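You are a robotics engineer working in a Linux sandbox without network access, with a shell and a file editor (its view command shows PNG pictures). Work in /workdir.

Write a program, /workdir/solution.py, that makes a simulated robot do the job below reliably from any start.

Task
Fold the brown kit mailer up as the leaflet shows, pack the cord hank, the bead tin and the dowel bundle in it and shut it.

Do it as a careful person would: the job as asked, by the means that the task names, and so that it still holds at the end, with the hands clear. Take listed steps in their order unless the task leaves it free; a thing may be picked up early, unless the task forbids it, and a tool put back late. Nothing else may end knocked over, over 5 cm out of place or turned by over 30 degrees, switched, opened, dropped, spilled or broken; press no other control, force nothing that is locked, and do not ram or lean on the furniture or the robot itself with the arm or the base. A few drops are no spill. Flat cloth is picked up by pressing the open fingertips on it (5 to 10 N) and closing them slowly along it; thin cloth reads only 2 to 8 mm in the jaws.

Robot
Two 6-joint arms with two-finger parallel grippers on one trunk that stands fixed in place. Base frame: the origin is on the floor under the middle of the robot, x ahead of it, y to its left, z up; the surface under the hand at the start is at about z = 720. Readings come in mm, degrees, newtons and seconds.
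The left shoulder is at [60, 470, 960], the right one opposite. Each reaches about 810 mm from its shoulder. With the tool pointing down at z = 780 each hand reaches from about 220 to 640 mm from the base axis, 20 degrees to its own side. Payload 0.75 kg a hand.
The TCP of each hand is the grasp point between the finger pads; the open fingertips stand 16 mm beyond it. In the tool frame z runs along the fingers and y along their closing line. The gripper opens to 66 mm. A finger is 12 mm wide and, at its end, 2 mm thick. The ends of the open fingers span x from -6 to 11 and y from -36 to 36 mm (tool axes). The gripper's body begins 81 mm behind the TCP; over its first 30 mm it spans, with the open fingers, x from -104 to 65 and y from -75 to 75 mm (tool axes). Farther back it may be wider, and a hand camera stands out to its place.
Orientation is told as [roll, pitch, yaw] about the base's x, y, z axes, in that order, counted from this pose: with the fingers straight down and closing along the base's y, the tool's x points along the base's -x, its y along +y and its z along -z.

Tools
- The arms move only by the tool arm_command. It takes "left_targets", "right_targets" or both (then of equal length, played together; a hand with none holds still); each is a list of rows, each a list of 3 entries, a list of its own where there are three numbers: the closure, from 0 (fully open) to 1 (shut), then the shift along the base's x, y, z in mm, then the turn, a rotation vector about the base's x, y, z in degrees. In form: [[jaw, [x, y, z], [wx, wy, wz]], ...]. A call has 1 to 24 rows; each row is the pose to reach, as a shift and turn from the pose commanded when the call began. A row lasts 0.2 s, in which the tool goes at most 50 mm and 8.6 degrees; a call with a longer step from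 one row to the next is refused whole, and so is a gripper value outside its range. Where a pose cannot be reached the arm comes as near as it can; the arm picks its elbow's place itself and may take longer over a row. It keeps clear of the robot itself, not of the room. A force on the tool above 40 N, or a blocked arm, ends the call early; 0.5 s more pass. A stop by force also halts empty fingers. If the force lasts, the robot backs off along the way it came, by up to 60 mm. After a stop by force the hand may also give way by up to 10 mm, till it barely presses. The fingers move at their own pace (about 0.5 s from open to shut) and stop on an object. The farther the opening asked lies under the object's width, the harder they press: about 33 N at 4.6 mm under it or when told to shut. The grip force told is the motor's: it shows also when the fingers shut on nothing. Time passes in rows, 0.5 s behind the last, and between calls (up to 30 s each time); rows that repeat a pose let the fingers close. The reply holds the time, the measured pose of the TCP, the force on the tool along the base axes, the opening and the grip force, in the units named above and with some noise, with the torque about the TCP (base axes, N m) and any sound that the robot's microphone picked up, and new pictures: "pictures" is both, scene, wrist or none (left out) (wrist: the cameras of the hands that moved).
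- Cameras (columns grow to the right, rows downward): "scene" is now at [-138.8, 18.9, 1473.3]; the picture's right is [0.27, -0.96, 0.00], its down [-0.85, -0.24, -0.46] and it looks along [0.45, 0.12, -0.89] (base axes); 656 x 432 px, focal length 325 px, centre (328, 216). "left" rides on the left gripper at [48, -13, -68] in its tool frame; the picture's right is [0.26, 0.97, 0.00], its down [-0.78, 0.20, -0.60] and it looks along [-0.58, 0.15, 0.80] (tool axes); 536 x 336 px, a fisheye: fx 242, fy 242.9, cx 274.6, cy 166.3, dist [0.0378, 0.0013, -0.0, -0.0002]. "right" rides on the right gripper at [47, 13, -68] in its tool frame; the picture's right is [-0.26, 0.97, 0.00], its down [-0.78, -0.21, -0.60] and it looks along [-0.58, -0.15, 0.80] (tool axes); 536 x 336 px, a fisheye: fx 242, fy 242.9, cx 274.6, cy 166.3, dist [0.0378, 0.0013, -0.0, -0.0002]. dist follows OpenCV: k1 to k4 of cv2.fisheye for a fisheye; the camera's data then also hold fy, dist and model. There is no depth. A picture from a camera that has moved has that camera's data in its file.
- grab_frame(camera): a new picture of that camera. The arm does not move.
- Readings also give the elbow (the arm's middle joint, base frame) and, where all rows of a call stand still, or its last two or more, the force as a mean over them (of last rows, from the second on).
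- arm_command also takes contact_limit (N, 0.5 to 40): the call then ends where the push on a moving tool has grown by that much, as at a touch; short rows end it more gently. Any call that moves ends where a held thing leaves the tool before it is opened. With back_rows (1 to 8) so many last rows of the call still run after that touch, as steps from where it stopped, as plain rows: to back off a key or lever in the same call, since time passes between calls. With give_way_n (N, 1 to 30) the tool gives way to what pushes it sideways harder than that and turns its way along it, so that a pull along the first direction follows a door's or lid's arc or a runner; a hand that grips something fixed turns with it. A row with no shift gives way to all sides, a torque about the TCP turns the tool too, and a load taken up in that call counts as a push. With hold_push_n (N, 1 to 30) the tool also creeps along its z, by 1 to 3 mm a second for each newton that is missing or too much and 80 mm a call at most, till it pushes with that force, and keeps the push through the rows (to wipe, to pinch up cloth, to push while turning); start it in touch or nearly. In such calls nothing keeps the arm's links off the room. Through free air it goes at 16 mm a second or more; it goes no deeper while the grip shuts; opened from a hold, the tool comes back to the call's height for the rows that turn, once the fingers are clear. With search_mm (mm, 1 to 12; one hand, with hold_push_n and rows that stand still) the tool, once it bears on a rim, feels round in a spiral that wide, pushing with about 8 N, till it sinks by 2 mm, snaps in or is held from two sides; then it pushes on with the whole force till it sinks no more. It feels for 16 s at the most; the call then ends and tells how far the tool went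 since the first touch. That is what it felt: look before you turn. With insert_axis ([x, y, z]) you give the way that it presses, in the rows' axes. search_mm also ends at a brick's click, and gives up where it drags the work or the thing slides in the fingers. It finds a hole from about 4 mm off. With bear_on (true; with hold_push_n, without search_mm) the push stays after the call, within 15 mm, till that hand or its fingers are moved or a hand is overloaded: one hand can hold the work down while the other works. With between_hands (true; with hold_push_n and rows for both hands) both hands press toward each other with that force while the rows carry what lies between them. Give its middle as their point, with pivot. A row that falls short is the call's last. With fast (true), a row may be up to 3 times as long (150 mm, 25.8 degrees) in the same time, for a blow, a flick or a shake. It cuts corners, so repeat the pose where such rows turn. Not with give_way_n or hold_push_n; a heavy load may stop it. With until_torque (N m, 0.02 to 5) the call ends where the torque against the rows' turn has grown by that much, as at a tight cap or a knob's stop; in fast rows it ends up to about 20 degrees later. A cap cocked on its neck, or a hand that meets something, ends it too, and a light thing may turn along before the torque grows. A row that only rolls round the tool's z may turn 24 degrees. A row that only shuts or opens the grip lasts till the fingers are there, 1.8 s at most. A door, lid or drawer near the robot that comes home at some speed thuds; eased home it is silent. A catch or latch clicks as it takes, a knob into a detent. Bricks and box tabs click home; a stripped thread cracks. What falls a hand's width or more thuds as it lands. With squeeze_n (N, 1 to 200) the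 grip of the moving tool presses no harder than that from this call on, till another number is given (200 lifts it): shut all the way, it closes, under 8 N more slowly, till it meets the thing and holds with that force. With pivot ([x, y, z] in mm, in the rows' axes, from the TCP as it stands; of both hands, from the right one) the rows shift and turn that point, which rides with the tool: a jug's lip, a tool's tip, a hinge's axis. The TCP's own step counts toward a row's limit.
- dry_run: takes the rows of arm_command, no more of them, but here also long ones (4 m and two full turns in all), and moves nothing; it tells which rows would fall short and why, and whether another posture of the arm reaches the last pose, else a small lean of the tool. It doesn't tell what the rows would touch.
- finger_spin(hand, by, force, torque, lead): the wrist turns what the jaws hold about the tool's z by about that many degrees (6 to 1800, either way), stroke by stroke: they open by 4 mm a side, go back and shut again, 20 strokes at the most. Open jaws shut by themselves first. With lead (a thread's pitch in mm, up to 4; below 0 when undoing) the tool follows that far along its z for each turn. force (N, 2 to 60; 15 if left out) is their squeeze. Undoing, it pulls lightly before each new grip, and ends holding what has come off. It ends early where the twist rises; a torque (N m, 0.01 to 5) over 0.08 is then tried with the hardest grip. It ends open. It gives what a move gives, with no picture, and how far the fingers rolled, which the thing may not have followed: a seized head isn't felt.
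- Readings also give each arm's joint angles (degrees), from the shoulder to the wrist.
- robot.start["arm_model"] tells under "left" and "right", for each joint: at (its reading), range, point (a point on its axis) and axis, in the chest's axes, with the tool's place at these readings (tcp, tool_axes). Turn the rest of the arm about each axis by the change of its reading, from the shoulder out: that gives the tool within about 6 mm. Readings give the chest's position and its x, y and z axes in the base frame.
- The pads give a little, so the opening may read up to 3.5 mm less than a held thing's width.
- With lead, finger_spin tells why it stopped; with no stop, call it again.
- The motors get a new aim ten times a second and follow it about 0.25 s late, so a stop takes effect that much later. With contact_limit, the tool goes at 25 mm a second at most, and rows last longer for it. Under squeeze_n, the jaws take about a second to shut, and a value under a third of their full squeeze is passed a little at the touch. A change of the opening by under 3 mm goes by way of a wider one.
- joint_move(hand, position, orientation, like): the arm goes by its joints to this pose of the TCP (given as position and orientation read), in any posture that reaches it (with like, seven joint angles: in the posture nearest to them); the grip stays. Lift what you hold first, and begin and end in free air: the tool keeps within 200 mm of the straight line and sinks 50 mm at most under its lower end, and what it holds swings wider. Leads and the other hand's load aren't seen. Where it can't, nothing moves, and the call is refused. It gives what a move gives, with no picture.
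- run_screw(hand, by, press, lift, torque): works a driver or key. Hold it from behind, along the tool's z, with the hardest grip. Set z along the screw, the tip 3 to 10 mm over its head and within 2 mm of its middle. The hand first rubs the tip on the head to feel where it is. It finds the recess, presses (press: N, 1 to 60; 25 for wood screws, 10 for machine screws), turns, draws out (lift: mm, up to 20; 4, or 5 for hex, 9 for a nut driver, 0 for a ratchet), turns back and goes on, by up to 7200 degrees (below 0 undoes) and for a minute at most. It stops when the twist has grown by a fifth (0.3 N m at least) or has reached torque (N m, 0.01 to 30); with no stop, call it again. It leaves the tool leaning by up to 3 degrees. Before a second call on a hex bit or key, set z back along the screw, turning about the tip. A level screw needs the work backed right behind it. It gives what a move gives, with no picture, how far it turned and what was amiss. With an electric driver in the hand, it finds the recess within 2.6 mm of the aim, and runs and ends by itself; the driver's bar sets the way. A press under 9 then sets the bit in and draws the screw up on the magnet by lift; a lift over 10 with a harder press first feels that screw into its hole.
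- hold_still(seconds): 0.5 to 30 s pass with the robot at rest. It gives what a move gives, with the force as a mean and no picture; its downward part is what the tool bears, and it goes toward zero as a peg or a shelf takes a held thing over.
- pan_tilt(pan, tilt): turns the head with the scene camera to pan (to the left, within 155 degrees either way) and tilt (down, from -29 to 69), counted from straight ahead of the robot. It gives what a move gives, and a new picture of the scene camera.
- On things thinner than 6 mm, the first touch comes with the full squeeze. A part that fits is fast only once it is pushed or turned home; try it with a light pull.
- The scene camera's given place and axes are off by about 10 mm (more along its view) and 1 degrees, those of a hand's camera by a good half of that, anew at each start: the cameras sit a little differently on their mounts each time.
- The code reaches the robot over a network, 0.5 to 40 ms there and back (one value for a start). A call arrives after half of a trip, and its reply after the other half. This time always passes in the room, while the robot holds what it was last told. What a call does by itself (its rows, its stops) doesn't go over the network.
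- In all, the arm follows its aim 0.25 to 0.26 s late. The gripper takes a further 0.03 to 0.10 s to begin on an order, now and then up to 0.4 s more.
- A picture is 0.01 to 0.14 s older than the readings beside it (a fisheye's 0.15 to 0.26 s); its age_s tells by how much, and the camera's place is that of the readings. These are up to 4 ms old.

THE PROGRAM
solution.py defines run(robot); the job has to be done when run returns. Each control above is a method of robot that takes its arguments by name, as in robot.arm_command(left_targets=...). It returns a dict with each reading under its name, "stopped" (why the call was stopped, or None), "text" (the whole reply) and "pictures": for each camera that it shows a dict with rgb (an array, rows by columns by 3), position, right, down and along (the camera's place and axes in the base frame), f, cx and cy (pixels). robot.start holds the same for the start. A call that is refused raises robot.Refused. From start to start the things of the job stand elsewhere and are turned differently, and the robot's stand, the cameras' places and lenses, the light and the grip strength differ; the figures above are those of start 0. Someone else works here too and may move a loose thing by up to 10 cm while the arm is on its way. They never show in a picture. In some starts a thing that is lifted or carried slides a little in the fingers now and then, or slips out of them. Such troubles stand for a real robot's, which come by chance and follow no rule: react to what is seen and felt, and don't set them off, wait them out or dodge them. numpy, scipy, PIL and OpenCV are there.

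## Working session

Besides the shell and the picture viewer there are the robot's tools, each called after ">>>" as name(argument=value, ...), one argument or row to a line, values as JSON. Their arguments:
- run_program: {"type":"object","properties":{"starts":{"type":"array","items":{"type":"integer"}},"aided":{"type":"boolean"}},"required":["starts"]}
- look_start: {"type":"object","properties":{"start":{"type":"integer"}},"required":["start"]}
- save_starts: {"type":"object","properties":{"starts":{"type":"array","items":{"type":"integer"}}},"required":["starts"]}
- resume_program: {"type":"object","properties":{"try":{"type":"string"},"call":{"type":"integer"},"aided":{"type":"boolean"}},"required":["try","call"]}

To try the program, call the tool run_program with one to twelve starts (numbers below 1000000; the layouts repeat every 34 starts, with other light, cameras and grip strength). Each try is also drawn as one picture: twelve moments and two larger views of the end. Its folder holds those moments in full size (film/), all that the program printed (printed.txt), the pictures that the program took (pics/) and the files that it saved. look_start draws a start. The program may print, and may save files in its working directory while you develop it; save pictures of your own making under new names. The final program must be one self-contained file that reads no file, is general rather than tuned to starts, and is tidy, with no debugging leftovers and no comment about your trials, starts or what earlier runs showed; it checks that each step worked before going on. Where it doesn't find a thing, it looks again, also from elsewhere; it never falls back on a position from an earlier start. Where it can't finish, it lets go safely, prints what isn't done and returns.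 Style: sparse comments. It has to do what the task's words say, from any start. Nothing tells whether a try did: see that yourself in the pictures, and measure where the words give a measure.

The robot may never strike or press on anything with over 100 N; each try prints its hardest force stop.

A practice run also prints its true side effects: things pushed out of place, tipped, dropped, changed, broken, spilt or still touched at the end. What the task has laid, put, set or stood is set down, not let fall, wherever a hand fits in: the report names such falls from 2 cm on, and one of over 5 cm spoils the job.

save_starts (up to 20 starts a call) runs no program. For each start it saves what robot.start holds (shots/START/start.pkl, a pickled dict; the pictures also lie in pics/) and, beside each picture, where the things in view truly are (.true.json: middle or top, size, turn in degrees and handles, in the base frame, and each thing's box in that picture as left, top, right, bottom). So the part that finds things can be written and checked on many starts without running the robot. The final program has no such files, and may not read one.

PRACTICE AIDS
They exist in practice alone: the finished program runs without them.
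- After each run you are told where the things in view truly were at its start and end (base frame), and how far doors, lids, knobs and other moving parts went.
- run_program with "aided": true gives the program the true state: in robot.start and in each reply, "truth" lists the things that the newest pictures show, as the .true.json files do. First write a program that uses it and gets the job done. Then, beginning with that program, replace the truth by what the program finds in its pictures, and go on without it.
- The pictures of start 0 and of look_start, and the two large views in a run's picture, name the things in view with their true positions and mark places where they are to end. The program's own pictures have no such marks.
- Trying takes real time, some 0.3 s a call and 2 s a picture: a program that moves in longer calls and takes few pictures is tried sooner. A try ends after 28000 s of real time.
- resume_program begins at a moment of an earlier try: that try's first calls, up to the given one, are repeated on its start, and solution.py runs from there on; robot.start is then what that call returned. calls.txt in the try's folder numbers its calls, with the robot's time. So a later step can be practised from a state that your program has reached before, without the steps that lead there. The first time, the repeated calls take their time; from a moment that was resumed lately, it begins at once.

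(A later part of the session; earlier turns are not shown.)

```bash
cd /workdir && cat src/f_pack.py
```

```text
# ---------------------------------------------------------------- packing

WORK_AREA = (215, -520), (690, 520)
LOOKOUTS = [(430, 380, 240, 90), (500, 270, 230, 180), (430, 220, 240, 90), (340, 270, 260, 0)]  # x, y, height, roll
GRIP_HEIGHT = 11.
# Where a thing goes in the box, and how the hand tilts to get by the lid.
SLOTS_IN_BOX = {'cord hank': ((23, -25), -28), 'bead tin': ((22, 48), -24), 'dowel bundle': ((-17, 0), -4)}


def footprint(name, place, rim=0.):
    half = np.array(SIZES[name][:2]) / 2 + rim
    points = np.unique(block((0, -half[0], half[0], -half[1], half[1]), (0, -half[0], half[0], -half[1], half[1]), 8), axis=0)
    return place(points[np.hypot(*points[:, :2].T) < half[0] + 1] if name == 'bead tin' else points)


def grip_on(centre, R, jaw=0., back=0.):
    return Way(centre + (6 - back) * R[:, 2], R, jaw)


class Packer(Folder):
    def look_about(self, x, y, z, roll):
        goals = {h: Way(vec(x, y * SIDE[h], TABLE + z), attitude(SIDE[h], roll=roll), 66) for h in SIDE}
        return self.views(goals) + [self.look_down()]

    def search(self, names, views):
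        """Looks from one place after another till the things show clearly."""
        for lookout, needed in zip(LOOKOUTS, (.72, .66, .6, .55)):
            views = views + self.look_about(*lookout)
            found = {name: find_thing(views, name, *WORK_AREA) for name in names}
            score, name = min((score, name) for name, (score, _) in found.items())
            if score > needed:
                self.places.update({name: place for name, (_, place) in found.items()})
                return views
        raise Trouble('the %s is not to be seen' % name)

    def survey(self):
        clutter = find_clutter(self.search(SIZES, self.look_about(*LOOKOUTS[-1])), *WORK_AREA)
        things = np.vstack([footprint(name, place) for name, place in self.places.items()])
        self.clutter = clutter[cKDTree(things).query(clutter)[0] > 20]
        self.far = max(self.far, things[:, 0].max())

    def locate(self, name, views):
        """Finds a thing in the box, else near where it was, else anywhere."""
        for at, reach, needed in ((self.box.origin, (50, 85), .55), (self.places[name].origin, (130, 130), .7)):
            score, place = find_thing(views, name, at[:2] - reach, at[:2] + reach)
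            if score > needed:
                self.places[name] = place
                return
        self.search([name], views)

    def grips(self, hand, name, tilts):
        """Ways to take a thing, the best first: (worth, tilt along it, its turn, tool axes)."""
        arm, place, found = self.hands[hand], self.places[name], []
        centre, jaw, obstacles = place(0, 0, GRIP_HEIGHT), min(66, SIZES[name][1] + 24), self.obstacles(hand)
        near = [footprint(n, p) + 14 * UP for n, p in self.places.items() if n != name]
        near = cKDTree(np.vstack(near + [np.zeros((1, 3))]))
        for yaw in range(0, 360, 20) if name == 'bead tin' else (place.yaw, place.yaw + 180):
            for along in tilts:
                for across in (0, 8, -8, 16, -16):
                    R = rz(yaw) @ rx(across) @ ry(along) @ DOWN
                    ways = [grip_on(centre + abs(sin(across)) * jaw / 3 * UP, R, jaw, back) for back in (0, 45, 100)]
                    margin = min(arm.margin(w.p, w.R) for w in ways)
                    if margin > 2:
                        room = min(self.room(ways, obstacles, -20), 3 * near.query(hand_points(ways[0]))[0].min() - 9)
                        found.append((min(margin, 9) + min(room, 14) - .7 * abs(across), along, yaw, ways[0]))
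                        break
        return sorted(found, key=lambda g: -g[0])

    def take(self, hand, name, plan):
        """plan gives the grip and what goes with it. It is made anew where the thing is not as last seen."""
        for _ in range(4):
            was, (way, rest) = self.places[name], plan()
            hover = shifted(way, way.R @ (20, 0, -100), 66)
            if self.hands[hand].margin(hover.p, hover.R) < 2:
                hover = shifted(way, -100 * way.R[:, 2], 66)
            self.locate(name, self.views({hand: hover}))
            now = self.places[name]
            twist = 0 if name == 'bead tin' else wrap(now.yaw - was.yaw, 180)
            if np.linalg.norm(now.origin - was.origin) < 14 and abs(twist) < 12:
                break
        else:
            raise Trouble('the %s does not stay in its place' % name)
        way = Way(now.origin + rz(twist) @ (way.p - was.origin), rz(twist) @ way.R, way.jaw)
        self.travel({hand: shifted(way, -70 * way.R[:, 2])})
        self.hands.reach(hand, shifted(way, -32 * way.R[:, 2]))
        self.hands.go(hand, way, step=14, free=.6)
        self.hands.go(hand, way._replace(jaw=0), rest=4, squeeze_n=20)
        self.check_grip(hand, name)
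        self.hands.carrying, self.taken = name, (hand, name, way._replace(jaw=0))
        self.hands.go(hand, shifted(way, 42 * UP, 0), step=20)
        return rest

    def check_grip(self, hand, name):
        if not -9 < self.hands[hand].gap - SIZES[name][1] < 6:
            raise Trouble('the %s is not in the fingers' % name)

    def put(self, hand, name, way, above):
        self.travel({hand: shifted(way, above)})
        self.hands.reach(hand, shifted(way, above * .8))
        self.check_grip(hand, name)
        self.hands.go(hand, way, step=16, free=.6)
        self.check_grip(hand, name)
        self.hands.carrying = None
        jaw = self.hands[hand].gap + 8
        self.hands.go(hand, way._replace(jaw=jaw), rest=2)
        self.hands.go(hand, shifted(way, above, jaw), step=25)

    def put_back(self):
        """What is still in the fingers goes back to where it lay."""
        if self.hands.carrying:
            hand, name, way = self.taken
            with suppress(Trouble, self.robot.Refused):
                self.check_grip(hand, name)
                self.put(hand, name, way, 42 * UP)

    def hand_for(self, name):
        return 'left' if self.places[name].y > 0 else 'right'

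    def pack(self, name):
        hand = self.hand_for(name)
        arm, obstacles, (at, tilt) = self.hands[hand], self.obstacles(hand), SLOTS_IN_BOX[name]
        width, height = SIZES[name][1:]
        centre = self.box(*at, CARD + GRIP_HEIGHT + 1 + sin(-tilt) * (width - height / 2) / 2)
        ends = []
        for along in range(-32, 33, 4):
            for yaw in (90, -90):
                R = ry(tilt) @ rz(yaw) @ ry(along) @ DOWN
                way = grip_on(centre, self.box.R @ R, width + 7)
                above = self.box.R @ vec(80 * R[0, 2] / R[2, 2] - 6, 0, 80)
                ways = [shifted(way, above * f) for f in (0, .3, .6, 1)]
                margin = min(arm.margin(w.p, w.R) for w in ways)
                if margin > 3:
                    points = np.vstack([hand_points(w) for w in ways])
                    clear = obstacles.query(points[points[:, 2] > TABLE + 25], distance_upper_bound=30)[0].min()
                    ends.append((min(margin, 9) + 2 * min(clear, 9) - .1 * abs(along), along, way._replace(jaw=0), above))

        def plan():
            options = [(worth + value - .02 * np.abs(arm.joints(*grip[:2]) - arm.joints(*way[:2])).max(), grip, (way, above))
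                       for worth, along, _, grip in self.grips(hand, name, {end[1] for end in ends})
                       for value, same, way, above in ends if same == along]
            if not options:
                raise Trouble('the %s is out of reach' % name)
            return max(options, key=lambda option: option[0])[1:]

        self.put(hand, name, *self.take(hand, name, plan))
        self.places[name] = Frame(*centre[:2], self.box.yaw + 90)
        views = self.observe()
        with suppress(Trouble):  # if it shows nowhere, it lies where the fingers let go of it
            self.locate(name, views)

    def park(self, name, busy):
        """Sets a thing down where the work does not need the table. busy: points that have to stay free."""
        hand = self.hand_for(name)
        arm = self.hands[hand]

        def plan():
            place = self.places[name]
            others = [footprint(n, p, 10) for n, p in self.places.items() if n != name]
            free = cKDTree(np.vstack([busy, self.clutter] + others))
            spots = []
            for x in np.arange(270, 570, 10.):
                for y in np.arange(170, 430, 10.) * SIDE[hand]:
                    for yaw in (0, 45, 90, 135) if name != 'bead tin' else (0,):
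                        points = footprint(name, Frame(x, y, yaw))
                        room = min(free.query(points)[0].min(), self.far + 8 - points[:, 0].max(), points[:, 0].min() - 245)
                        stretch = np.linalg.norm((shoulder(hand) - (x, y, 0))[:2])
                        spots.append((min(room, 16) - .01 * np.hypot(x - place.x, y - place.y) - .1 * max(0, stretch - 530), x, y, yaw))
            grips = self.grips(hand, name, range(-32, 33, 8))
            for _, along, grip_yaw, grip in sorted(grips, key=lambda g: .1 * abs(g[1]) - g[0])[:12]:
                for _, x, y, yaw in sorted(spots, reverse=True)[:6]:
                    turns = [yaw, yaw + 180] if name != 'bead tin' else [grip_yaw + t for t in (0, 30, -30, 60, -60)]
                    for to in sorted(turns, key=lambda t: abs(wrap(t - grip_yaw))):
                        swing = rz(to - grip_yaw)
                        way = Way(vec(x, y, TABLE + .5) + swing @ (grip.p - place.origin), swing @ grip.R, 0)
                        if min(arm.margin(way.p + z * UP, way.R) for z in (0, 45)) > 4:
                            return grip, (way, Frame(x, y, yaw))
            raise Trouble('the %s cannot be moved out of the way' % name)

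        way, place = self.take(hand, name, plan)
        self.put(hand, name, way, 42 * UP)
        self.places[name] = place
```

```bash
cd /workdir && cat src/e_fold.py
```

```text
# ---------------------------------------------------------------- folding
# A crease keeps a little over half of the angle that it was bent to, so flaps are bent well past square.

class Folder(Bench):
    def drag(self, goal, force=11.):
        """Slides the mailer over the table with both hands pressed on it. Leaning fingers would jam."""
        hands, start = self.hands, self.box
        self.press_card(goal, force)
        at, aim = {h: self.tip(h) for h in SIDE}, goal.values()
        marks = np.array([start.local(hands[h].pose()[0]) for h in SIDE])
        for _ in range(3):
            self.box = Frame(*aim)
            try:
                hands.move({h: [self.pose(h, at[h], push=-force * UP)] for h in SIDE}, step=8, swing=3)
            finally:
                now = np.array([hands[h].pose()[0] for h in SIDE])
                yaw = atan2(*(now[0] - now[1])[1::-1]) - atan2(*(marks[0] - marks[1])[1::-1])
                self.box = Frame(*(now.mean(0) - rz(yaw) @ marks.mean(0))[:2], yaw)
            miss = goal.values() - self.box.values()
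            if np.abs(miss * (1, 1, 2)).max() < 5:
                break
            aim = aim + .8 * miss
        self.leave_card()

    def carry(self, goal):
        """Slides the box by its front wall."""
        def astride(hand, y, z, jaw, pitch=4.):
            return self.pose(hand, (-54 - z * cos(self.angles['front']) - (pitch - 4) / 2, y, z), 28, pitch, -90, jaw)

        def way_in(hand):
            return astride(hand, 10, 100, 30, 16), astride(hand, -10, 72, 30, 16), astride(hand, -20, 48, 30, 14), astride(hand, -25, 39, 30)

        hand, go = max(SIDE, key=lambda h: min(self.hands[h].margin(w.p, w.R) for w in way_in(h))), self.hands.go
        ways = way_in(hand)
        self.travel({hand: ways[0]})
        self.hands.reach(hand, ways[1])
        self.hands.reach(hand, *ways[2:])
        go(hand, ways[3]._replace(jaw=0), rest=3, squeeze_n=33)
        if not 1 < self.hands[hand].gap < 7:
            raise Trouble('the fingers missed the front wall')
        self.box = goal
        ways = way_in(hand)
        go(hand, ways[3]._replace(jaw=0), step=12, swing=3)
        go(hand, ways[3], rest=2)
        go(hand, ways[2], ways[0])

    def pry_start(self, hand, x, rim):
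        return self.pose(hand, (x, rim + 10, 42), 6, jaw=56, finger=OUT)

    def pry(self, hand, x, crease, length, top, force):
        """Catches the rim of a flap that lies flat and lifts it, pressing toward its crease."""
        def finger(r, z, push=(0, 0, 0)):
            return self.pose(hand, (x, crease + r, z), 6, jaw=56, push=push, finger=OUT)

        def where():
            return self.tip(hand, OUT) - (0, crease, 0)

        def arc(a, lift, down=0.):
            # The arm is stiffest along itself, so the push leans that way.
            out, up = OUT * cos(a) + UP * sin(a), UP * cos(a) - OUT * sin(a)
            return finger(radius * cos(a), ground + radius * sin(a), lift * up - force * (1 - a / 170) * (out - (.3, 0, 0)) - down * UP)

        self.hands.reach(hand, self.pry_start(hand, x, crease + length), finger(length + 10, 9))
        self.hands.go(hand, finger(length + 10, 0), finger(length + 10, 0, -5 * UP), step=4)
        radius, ground = length - 1, where()[2]
        if ground > 5:
            raise Trouble('the %s fingertip did not get down to the table' % hand)
        for _ in range(2):
            self.hands.go(hand, arc(0, 0, 3.5), step=3)
            x, radius, ground = where()
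        if not -12 < radius - length < 7:
            raise Trouble("the %s hand missed a flap's rim" % hand)
        angle, lift, first = 0., 2., [arc(0, 0)]
        for _ in range(12):
            by = min(18, top + 3 - angle)
            self.hands.go(hand, *first, *[arc(angle + by * f / 3, lift) for f in (1, 2, 3)], step=30)
            _, r, z = where() - ground * UP
            if np.hypot(r, z) < radius - 5 - angle / 4:
                raise Trouble('a flap slid off the %s fingertip' % hand)
            angle, lift, first = atan2(z, r), np.clip(lift + .08 * (angle + by - atan2(z, r)) - .4, 0, 5), []
            if angle > top - 4:
                break
        self.lift(hand, (0, 14, 8))

    def pinch(self, hand, panel, at, angles, toward, jaw=0., push=(0, 0, 0), back=0., way_up=-1):
        """The fingertips on either face of a panel, at a point of the flat blank, pointing nearest to toward."""
        flip = vec(1, SIDE[hand], 1)
        p, R = folded(angles)[panel]
        y, z = R[:, 2] * SIDE[hand] * way_up, flip * toward
        z = unit(z - (z @ y) * y)
        return Way(self.box(p + R @ (flip * (*at, CARD / 2)) - back * z), self.box.R @ np.c_[np.cross(y, z), y, z],
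                   jaw, self.box.R @ (flip * push))

    def behind_lid(self, hand, b, y=75., gap=3., radius=102., force=0.):
        """One finger behind the lid; the other, in front of it, ends in the notch between wing and ear."""
        lean, roll = (np.interp(b, (0, 30, 60, 90, 110, 130, 145, 157), values) for values in
                      ((57, 57, 51, 45, 45, 35, 23, 15), (-180, -145, -114, -90, -50, -20, -5, -5)))
        normal = vec(sin(b), 0, -cos(b))
        return self.pose(hand, vec(54 + radius * cos(b), y, radius * sin(b)) + gap * normal, lean, 0, roll, 60,
                         -force * normal, normal + 1e-3 * OUT)

    def lift_lid(self):
        """Gets a finger under a wing and brings lid and back wall half up."""
        hand, other, go = 'right', 'left', self.hands.go

        def beside(y, z):
            return self.pose(hand, (174, y, z), 57, 0, -180, 60, finger=OUT)

        if self.angles['right wing'] < 10 and self.angles['back'] < 8:
            self.hold(other, (165, 40), 35, force=16, also=self.pry_start(hand, 174, 132))
            for top in (22, 32):
                self.pry(hand, 174, 82, 50, top, 9.5)
            self.angles['right wing'] = 14
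            self.unpin((0, 10, 30))
        depth = np.interp(self.angles['right wing'], (14, 28), (106, 92))
        self.hold(other, (-5, 20), 25, 5, -90, 17, also=beside(152, 45))
        self.hands.reach(hand, beside(148, 16), beside(143, 6))
        go(hand, beside(128, 3), beside(114, 3), beside(depth, 3), step=5)
        if self.tip(hand, OUT)[1] > 121:
            raise Trouble('the finger did not get under the wing')
        go(hand, *[self.behind_lid(hand, b, np.interp(b, (2, 16), (depth - 4, 75)), 0, np.interp(b, (10, 45), (120, 105)))
                   for b in (5, 10, 18, 30, 45, 60, 70, 80)], step=12)
        self.hands.wait(2)
        go(hand, *[self.behind_lid(hand, b) for b in (60, 45, 35)], self.behind_lid(hand, 35, 165, 10), step=20)
        self.angles.update(back=34, lid=8)
        self.unpin((0, 15, 28))

    def raise_back(self):
        hand, other, start, go = 'right', 'left', self.angles['back'], self.hands.go
        wing = self.angles['right wing']

        def pinched(bend, jaw=0., back=0.):
            return self.pinch(hand, 'right wing', (168, 104), dict(self.angles, **{'right wing': bend}), (0, -.85, -.5), jaw, back=back, way_up=1)

        def pushed(b, force=0., gap=2.):
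            return self.behind_lid(hand, b, 73, gap, np.interp(b, (45, 85), (102, 82)), force * b / 150)

        self.hold(other, (-5, 155), 35, 0, -180, 20, also=self.behind_lid(hand, start, 175, 20))
        go(hand, pushed(start, gap=20), free=.4)
        go(hand, *[pushed(b, 3) for b in (*np.arange(start, 110, 15), 110, 120, 130, 140, 147)], step=15)
        self.hands.wait(30)
        go(hand, *map(pushed, (140, 130, 120, 110, 100, 90, 82)), pushed(82, gap=10), step=25)
        self.angles['back'] = 84
        self.follow()
        if wing > 5:
            # Left bent, the wing would stand in the side wall's way.
            go(hand, pinched(wing, 50), free=.4)
            go(hand, pinched(wing), pinched(wing), pinched(-wing), rest=5, squeeze_n=33)
            go(hand, pinched(0), pinched(0, 40), pinched(0, 40), pinched(0, 40, 70))
            self.angles['right wing'] = 3
        else:
            go(hand, self.behind_lid(hand, 82, 170, 10))
        self.unpin()

    def lift_front(self):
        """Gets a finger under a front ear and brings the front wall half up by it."""
        hand, other, go = 'right', 'left', self.hands.go
        ear = hand + ' front ear'

        def pinched(b, jaw=0., back=0., force=0., bend=None):
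            angles = {'front': b, ear: np.interp(b, (10, 80), (42, 30)) if bend is None else bend}
            return self.pinch(hand, ear, (-88, 112), angles, (0, -.65, -.75), jaw, force * vec(sin(b), 0, cos(b)), back)

        def beside(y, z, lean=56., jaw=56.):
            return self.pose(hand, (-88, y, z), lean, 0, 0, jaw, finger=OUT)

        flat = self.angles[ear] < 10 and self.angles['front'] < 8
        self.hold(other, (-22, 20), 40, 5, -180, 17, also=self.pry_start(hand, -77, 139) if flat else beside(160, 45))
        if flat:
            self.pry(hand, -77, 90, 49, 45, 7)
            self.follow()
        self.hands.reach(hand, beside(155, 35), beside(152, 10), beside(146, 4))
        go(hand, beside(120, 4), beside(118, 5, 48, 30), pinched(0, 30), pinched(0), step=8, rest=3, squeeze_n=25)
        if self.hands[hand].gap < 1:
            raise Trouble('the fingers missed the front ear')
        go(hand, *[pinched(b, force=4 * min(1, b / 15)) for b in (8, 15, 22, 35, 50, 65, 80, 95)], step=10)
        self.hands.wait(3)
        go(hand, pinched(70), pinched(45, bend=20), pinched(45, 30, bend=20), pinched(45, 30, 45, bend=20), step=20)
        self.angles.update({'front': 38, ear: 20})
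        self.unpin((0, 15, 28))

    def before_front(self, hand, b, y, force=0., gap=3.):
        at = vec(-54 - 46 * cos(b) - gap * sin(b), y, CARD / 2 + 46 * sin(b) - gap * cos(b))
        return self.pose(hand, at, 22, np.interp(b, (70, 130), (4, 14)), -90, push=force * b / 150 * vec(sin(b), 0, cos(b)))

    def raise_front(self):
        hand, other, start = 'right', 'left', self.angles['front']
        entry = self.pose(hand, (-54 - 57 * cos(start) - 16, -40, max(10, 38 * sin(start) - 8)), 22, 4, -90)
        self.hold(other, (16, 120), 40, 5, -180, 20, also=shifted(entry, 50 * UP))
        self.hands.reach(hand, entry)
        self.hands.go(hand, *[self.before_front(hand, b, -40, 4) for b in (*np.arange(start + 12, 136, 15), 145)], step=12)
        self.hands.wait(30)
        self.hands.go(hand, *[self.before_front(hand, b, -40) for b in (135, 120, 105, 90, 75)], step=25)
        self.angles['front'] = 86
        self.lift(hand, (-5, 0, 45))
        self.unpin()

    def square_walls(self, hand):
        """A wall stays a few degrees toward where it was last pushed. Leaning out, its ears would stop the side walls."""
        go = self.hands.go
        self.pin_base(OTHER[hand], self.behind_lid(hand, 76, 175, 18))
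        go(hand, self.behind_lid(hand, 76, 73, 18, 82), free=.4)
        go(hand, *[self.behind_lid(hand, b, 73, 2, 82, force) for b, force in ((80, 0), (93, 1))], step=8, rest=4)
        go(hand, self.behind_lid(hand, 78, 73, 14, 82), self.behind_lid(hand, 78, 175, 14), step=25)
        self.travel({hand: shifted(self.before_front(hand, 78, 55, 0, 14), 45 * UP)})
        self.hands.reach(hand, self.before_front(hand, 78, 55, 0, 14))
        go(hand, self.before_front(hand, 92, 55, 2), step=6, rest=4)
        go(hand, self.before_front(hand, 78, 55, 0, 10), shifted(self.before_front(hand, 78, 55, 0, 14), 45 * UP), step=20)
        self.angles.update(front=87, back=85)
        self.unpin((0, 10, 85))

    def pin_base(self, hand, also):
        self.hold(hand, (0, 38), 15, 10, 180, 18, 90, also)

    def turn_ears(self, hand, walls):
        """The finger pushes low and far out; higher up it would bend the wall and jam the ear on the table."""
        for wall in walls:
            (s, pitch), name = (1, 12) if wall == 'back' else (-1, 0), '%s %s ear' % (hand, wall)

            def pushed(e, force=1.5):
                r, z = np.interp(e, (30, 110), (41, 38)), np.interp(e, (0, 72, 135), (15, 22, 13)) if force else 15
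                at = s * (54 - r * sin(e) + 3 * cos(e)), 90 + r * cos(e) + 3 * sin(e), z
                return self.pose(hand, at, 50, pitch, -180, push=force * vec(-s * cos(e), -sin(e), min(0, 2 * cos(e))))

            def beside(x, y, z):
                return self.pose(hand, (s * x, y, z), 50, pitch, -180)

            start, out = min(self.angles[name], 0), 4 + 45 * cos(self.angles[wall]) if wall == 'back' else 0
            if wall == walls[0]:
                self.pin_base(OTHER[hand], beside(77 + out, 166, 40))
            self.hands.reach(hand, beside(77 + out, 166, 40))
            self.hands.go(hand, shifted(pushed(start - 30, 0), out * self.box.R[:, 0]), step=20)
            self.hands.go(hand, *map(pushed, (start, 18, 36, 54, 72)), step=12)
            if np.linalg.norm(self.hands[hand].miss()) > 16:
                raise Trouble('the %s is stuck' % name)
            self.hands.go(hand, *map(pushed, (90, 108, 122, 140 + 2 * s)), step=15)
            self.hands.wait(15)
            self.hands.go(hand, *[pushed(e, 0) for e in (115, 90, 65)], beside(15, 170, 45), step=25)
            self.angles[name] = 84
            self.follow()
        self.unpin((0, 10, 85))

    def pry_side(self, hand):
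        self.pin_base(OTHER[hand], self.pry_start(hand, 0, 213))
        self.pry(hand, 0, 155, 58, 46, 9.5)
        self.angles[hand + ' inner'] = 14
        self.unpin((0, 10, 85))

    def crease_side(self, hand):
        """Gets a finger under the side wall's rim, stands the wall up and bends it over.
        The finger bears close to the two creases at the top, or only the farther one would give."""
        go = self.hands.go

        def beside(y, z):
            return self.pose(hand, (0, y, z), 48, jaw=60, finger=OUT)

        def under(outer, bend, r, force=2.):
            a = outer + bend
            at = 93.2 + 58 * cos(outer) + r * cos(a) + 2 * sin(a), CARD / 2 + 58 * sin(outer) + r * sin(a) - 2 * cos(a)
            return self.pose(hand, (0, *at), min(57, 48 + outer / 3), jaw=60, push=force * vec(0, -sin(a), cos(a)), finger=OUT)

        self.pin_base(OTHER[hand], beside(228, 45))
        self.hands.reach(hand, beside(227, 14), beside(223, 4))
        go(hand, beside(209, 3), beside(200, 6), step=8, squeeze_n=35)
        go(hand, *[under(*a) for a in ((3, 20, 45), (15, 20, 38), (30, 19, 32), (45, 18, 26), (60, 17, 23))], step=10)
        self.follow()
        go(hand, under(75, 17, 22), under(87, 20, 22, 3), under(89, 45, 22, 5), under(89, 70, 23, 6), under(89, 97, 25, 6), step=6)
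        self.hands.wait(2)
        go(hand, under(86, 75, 27, 0), under(70, 55, 32, 0), under(48, 42, 38, 0), under(30, 35, 46, 0), step=15)
        self.angles.update({hand + ' outer': 48, hand + ' top': 50, hand + ' inner': 20})
        self.unpin((0, 10, 85))

    def astride(self, hand, y, z, jaw, lean, pitch, inward=0., down=0.):
        return self.pose(hand, (-4, y, z), lean, pitch, 0, jaw, (0, -inward, -down), OUT)

    def roll_over(self, hand):
        """Rolls the inner wall over the ears. The inner finger bears far from the creases, which are stiff."""
        go = self.hands.go

        def upright(b):
            return self.astride(hand, 93.2 + 46 * cos(b) + 1.4 * sin(b), 1.4 + 46 * sin(b), 60, 58, 0, 2.5 * sin(b), -2.5 * cos(b))

        def rolled(a, lean, pitch=22., radius=41.):
            y, z = 86.3 - radius * cos(a) - 1.4 * sin(a), 59.4 - radius * sin(a) + 1.4 * cos(a)
            jaw = (96 - y) / cos(lean)
            return self.astride(hand, 96, z - jaw * sin(lean), jaw, lean, pitch, 2)

        self.pin_base(OTHER[hand], self.astride(hand, 180, 50, 60, 58, 0))
        self.hands.reach(hand, self.astride(hand, 165, 34, 60, 58, 0), self.astride(hand, 140, 26, 60, 58, 0))
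        go(hand, *map(upright, (50, 65, 80, 89)), step=10, squeeze_n=35)
        self.follow()
        go(hand, rolled(-12, 36, 0), rolled(0, 22, 6), rolled(20, 17, 16), rolled(40, 13), step=8, swing=5)
        self.follow()
        self.unpin((0, 22, 85))
        go(hand, rolled(55, 4), rolled(68, -3), step=5, swing=4)
        self.angles.update({hand + ' outer': 90, hand + ' top': 75, hand + ' inner': 100})
        self.latch(hand)

    def latch(self, hand):
        """Shuts the fingers on the doubled wall and draws the tabs down into their slots."""
        go, arm = self.hands.go, self.hands[hand]

        def gripped(z, jaw=0., down=0., lean=2.):
            return self.pose(hand, (-4, 90.3, z), lean, 22, 0, jaw, (0, 0, -down))

        self.hands.heard = ''
        if self.tip(hand)[2] > 60:
            self.travel({hand: gripped(95, 40)})
            self.hands.reach(hand, gripped(72, 40))
            go(hand, gripped(32, 40), step=12)
        else:
            go(hand, self.astride(hand, 96, 27, 20, 0, 22, 1), self.astride(hand, 95, 29, 15, 2, 22, 1), step=4)
        for height in (30, 20):
            go(hand, gripped(height, 14), gripped(height), rest=5, squeeze_n=20)
            for force in (12, 18, 22, 26, 26):
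                z = self.tip(hand)[2]
                if self.hands.heard.count('click') > 1 or z < 12:
                    break
                go(hand, gripped(z - 1, 0, force), step=3, rest=2)
            way = Way(*arm.pose(), 0)
            go(hand, way, way._replace(jaw=18), rest=1)
            if 'click' in self.hands.heard:
                self.latched.add(hand)
                break
        go(hand, gripped(self.tip(hand)[2], 30), gripped(85, 34))

    def roll_side(self, hand):
        outer, bend = self.angles[hand + ' outer'], self.angles[hand + ' top'] + self.angles[hand + ' inner']
        (self.latch if outer > 78 and bend > 160 else self.roll_over if outer > 25 and bend > 42 else
         self.crease_side if outer + bend > 8 else self.pry_side)(hand)

    def press_ridge(self, hand, at, lean, pitch, force, also=None):
        """Sets the breadth of the shut fingertips across a side wall's ridge."""
        def above(z, down=0.):
            return self.pose(hand, (*at, z), lean, pitch, -90, push=(0, -down * lean / 150, -down))

        self.travel({hand: above(95), **({OTHER[hand]: also} if also else {})})
        self.hands.reach(hand, above(72))
        self.hands.go(hand, above(63), above(63, 7), step=3, rest=1)
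        self.pin = hand, self.hands[hand].pose()[0]
        if not 56 < self.tip(hand)[2] < 72:
            raise Trouble("the %s hand missed the side wall's ridge" % hand)
        self.hands.go(hand, above(63, force), rest=3)

    def seat_side(self, hand):
        self.press_ridge(hand, (0, 87), 3, 16, 20)
        self.unpin((0, 0, 30))

    def steady(self, hand, also, force=21.):
        self.press_ridge(hand, (-13, 90.5), 23, 11, force, also)

    def fold_tuck(self, hand):
        """Folds the flap well short of square: its spring against the front wall is what keeps the lid down.
        A lid that hangs over the box is first drawn back by it."""
        start, lid = self.angles['tuck'], self.angles['lid']

        def pinched(t, jaw=0., back=0., lid=lid if lid < 15 else 0):
            angles = dict(self.angles, tuck=t, lid=lid)
            toward = -cos(21) * OUT - sin(21) * folded(angles)['tuck'][1][:, 0]
            return self.pinch(hand, 'tuck', (247, 62), angles, toward, jaw, back=back, way_up=1)

        self.steady(OTHER[hand], pinched(start, 44, 90, lid))
        self.hands.reach(hand, pinched(start, 44, 30, lid))
        self.hands.reach(hand, pinched(start, 44, lid=lid))
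        self.hands.go(hand, pinched(start, lid=lid), rest=3, squeeze_n=33)
        if not 1 < self.hands[hand].gap < 7:
            raise Trouble('the fingers missed the tuck flap')
        if lid >= 15:
            self.hands.go(hand, *[pinched(start, lid=a) for a in (*np.arange(lid - 12, -10, -12), -14)], step=15, rest=8)
            self.angles['lid'] = 5
        self.hands.go(hand, *map(pinched, (*np.arange(start + 15, 110, 15), 117)))
        self.hands.wait(2)
        self.hands.go(hand, *map(pinched, (100, 85, 66)), pinched(66, 30), rest=2)
        self.hands.go(hand, pinched(66, 30, 70))
        self.angles['tuck'] = 62
        self.unpin()

    def crease_wing(self, hand):
        """Starts the fold in a pinch. Pushed while it is flat, the wing would take the lid along."""
        name, start = hand + ' wing', self.angles[hand + ' wing']

        def pinched(e, jaw=0., back=0.):
            toward = -cos(59) * vec(-sin(e), cos(e), 0) - sin(59) * UP
            return self.pinch(hand, name, (176, 114), dict(self.angles, **{name: e}), toward, jaw, back=back)

        self.steady(OTHER[hand], pinched(start, 40, 75))
        self.hands.reach(hand, pinched(start, 40, 40))
        self.hands.reach(hand, pinched(start, 40))
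        self.hands.go(hand, pinched(start), rest=3, squeeze_n=33)
        if not 1 < self.hands[hand].gap < 7:
            raise Trouble('the fingers missed the ' + name)
        self.hands.go(hand, *map(pinched, (*np.arange(start + 10, 60, 10), 66)), step=8, swing=5)
        self.hands.wait(2)
        self.hands.go(hand, *map(pinched, (56, 46, 38)), pinched(38, 24), rest=2)
        self.hands.go(hand, pinched(38, 24, 60))
        self.angles[name] = 36
        self.unpin()

    def fold_wing(self, hand, top):
        name, flip, start = hand + ' wing', vec(1, SIDE[hand], 1), self.angles[hand + ' wing']

        def pushed(e, force=2., gap=2.):
            p, R = folded(dict(self.angles, **{name: e}))[name]
            at = flip * (p + R @ (flip * (166, 117, -gap)))
            at[0] -= force * np.interp(e, (65, 90, 150), (4.5, 0, -2.6))
            return self.pose(hand, at, 65, 0, 180, push=force * (R[:, 2] * flip - max(0, cos(e)) * UP))

        self.steady(OTHER[hand], pushed(start, 0, 70))
        self.hands.reach(hand, pushed(start, 0, 24))
        self.hands.go(hand, *[pushed(e) for e in (start, 45, 65, 90, 110, 125, 138, top) if e >= start], step=12)
        self.hands.wait(8)
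        self.hands.go(hand, *[pushed(e, 0) for e in (125, 100, 75)], pushed(75, 0, 60), step=25)
        self.angles[name] = 88
        self.unpin()

    def roof(self, hand, slope, tuck, rafter=33., back=90., wider=0.):
        """The fingers on lid and tuck flap, which stand between them like a roof."""
        flip, half = vec(1, SIDE[hand], 1), (180 - tuck) / 2
        ridge = vec(54 + 58 * cos(back) - 104.7 * cos(slope), 55, CARD / 2 + 58 * sin(back) + 104.7 * sin(slope))
        middle = vec(cos(slope + half), 0, -sin(slope + half))
        y, z = -SIDE[hand] * vec(sin(slope + half), 0, cos(slope + half)), flip * (cos(60) * middle - sin(60) * OUT)
        return Way(self.box(flip * (ridge + (rafter * cos(half) - 4) * middle)), self.box.R @ np.c_[np.cross(y, z), y, z],
                   min(66, 2 * rafter * sin(half) + CARD * cos(half) + wider))

    def shut(self):
        """Brings the lid down, steers the tuck flap behind the front wall and presses."""
        start, go = 180 - self.angles['back'] - self.angles['lid'], self.hands.go
        entries = {h: self.roof(h, start, self.angles['tuck'], 31, self.angles['back'], 14) for h in SIDE}
        hand = max(SIDE, key=lambda h: self.hands[h].margin(*entries[h][:2]))
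        way, flip = entries[hand], vec(1, SIDE[hand], 1)

        def pressed(slope, roll, jaw, force=0.):
            R = self.roof(hand, 55 - roll, 110).R
            p = self.box(flip * (54 - 74 * cos(slope) + 1.4 * sin(slope), 55, 60 + 74 * sin(slope) + 1.4 * cos(slope)))
            return Way(p - R[:, 1] * np.sign(R[:, 1] @ self.box.R[:, 0]) * jaw / 2, R, jaw, -force * UP)

        self.steady(OTHER[hand], shifted(way, -90 * way.R[:, 2]), 16)
        self.hands.reach(hand, shifted(way, -35 * way.R[:, 2]))
        go(hand, way)
        go(hand, self.roof(hand, start - 7, 100, 31, 87), step=10)
        for slope in (70, 55, 42, 32, 20):
            go(hand, self.roof(hand, slope, 110), step=10, free=.3)
            if slope == 32:
                self.unpin((0, 30, 25))
        go(hand, pressed(16, 20, 42, 1), pressed(10, 5, 56, 2), step=8)
        go(hand, pressed(5, 0, 64, 3), pressed(0, 0, 64, 5), step=8)
        go(hand, pressed(0, 0, 64, 12))
        self.hands.wait(20)
        self.angles.update(lid=90, tuck=89, back=90)
        go(hand, pressed(0, 0, 64), pressed(25, 0, 64), step=10)

    def press_lid(self, hand):
        def above(z, down=0.):
            return self.pose(hand, (-30, 10, z), 20, 10, push=(0, 0, -down))
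        self.travel({hand: above(125)})
        self.hands.go(hand, above(105), free=.6)
        self.hands.go(hand, above(61, 2), above(61, 12), step=6)
        self.hands.wait(20)
        self.angles.update(lid=90, tuck=89, back=90)
        self.hands.go(hand, above(61), above(100), step=10)
```

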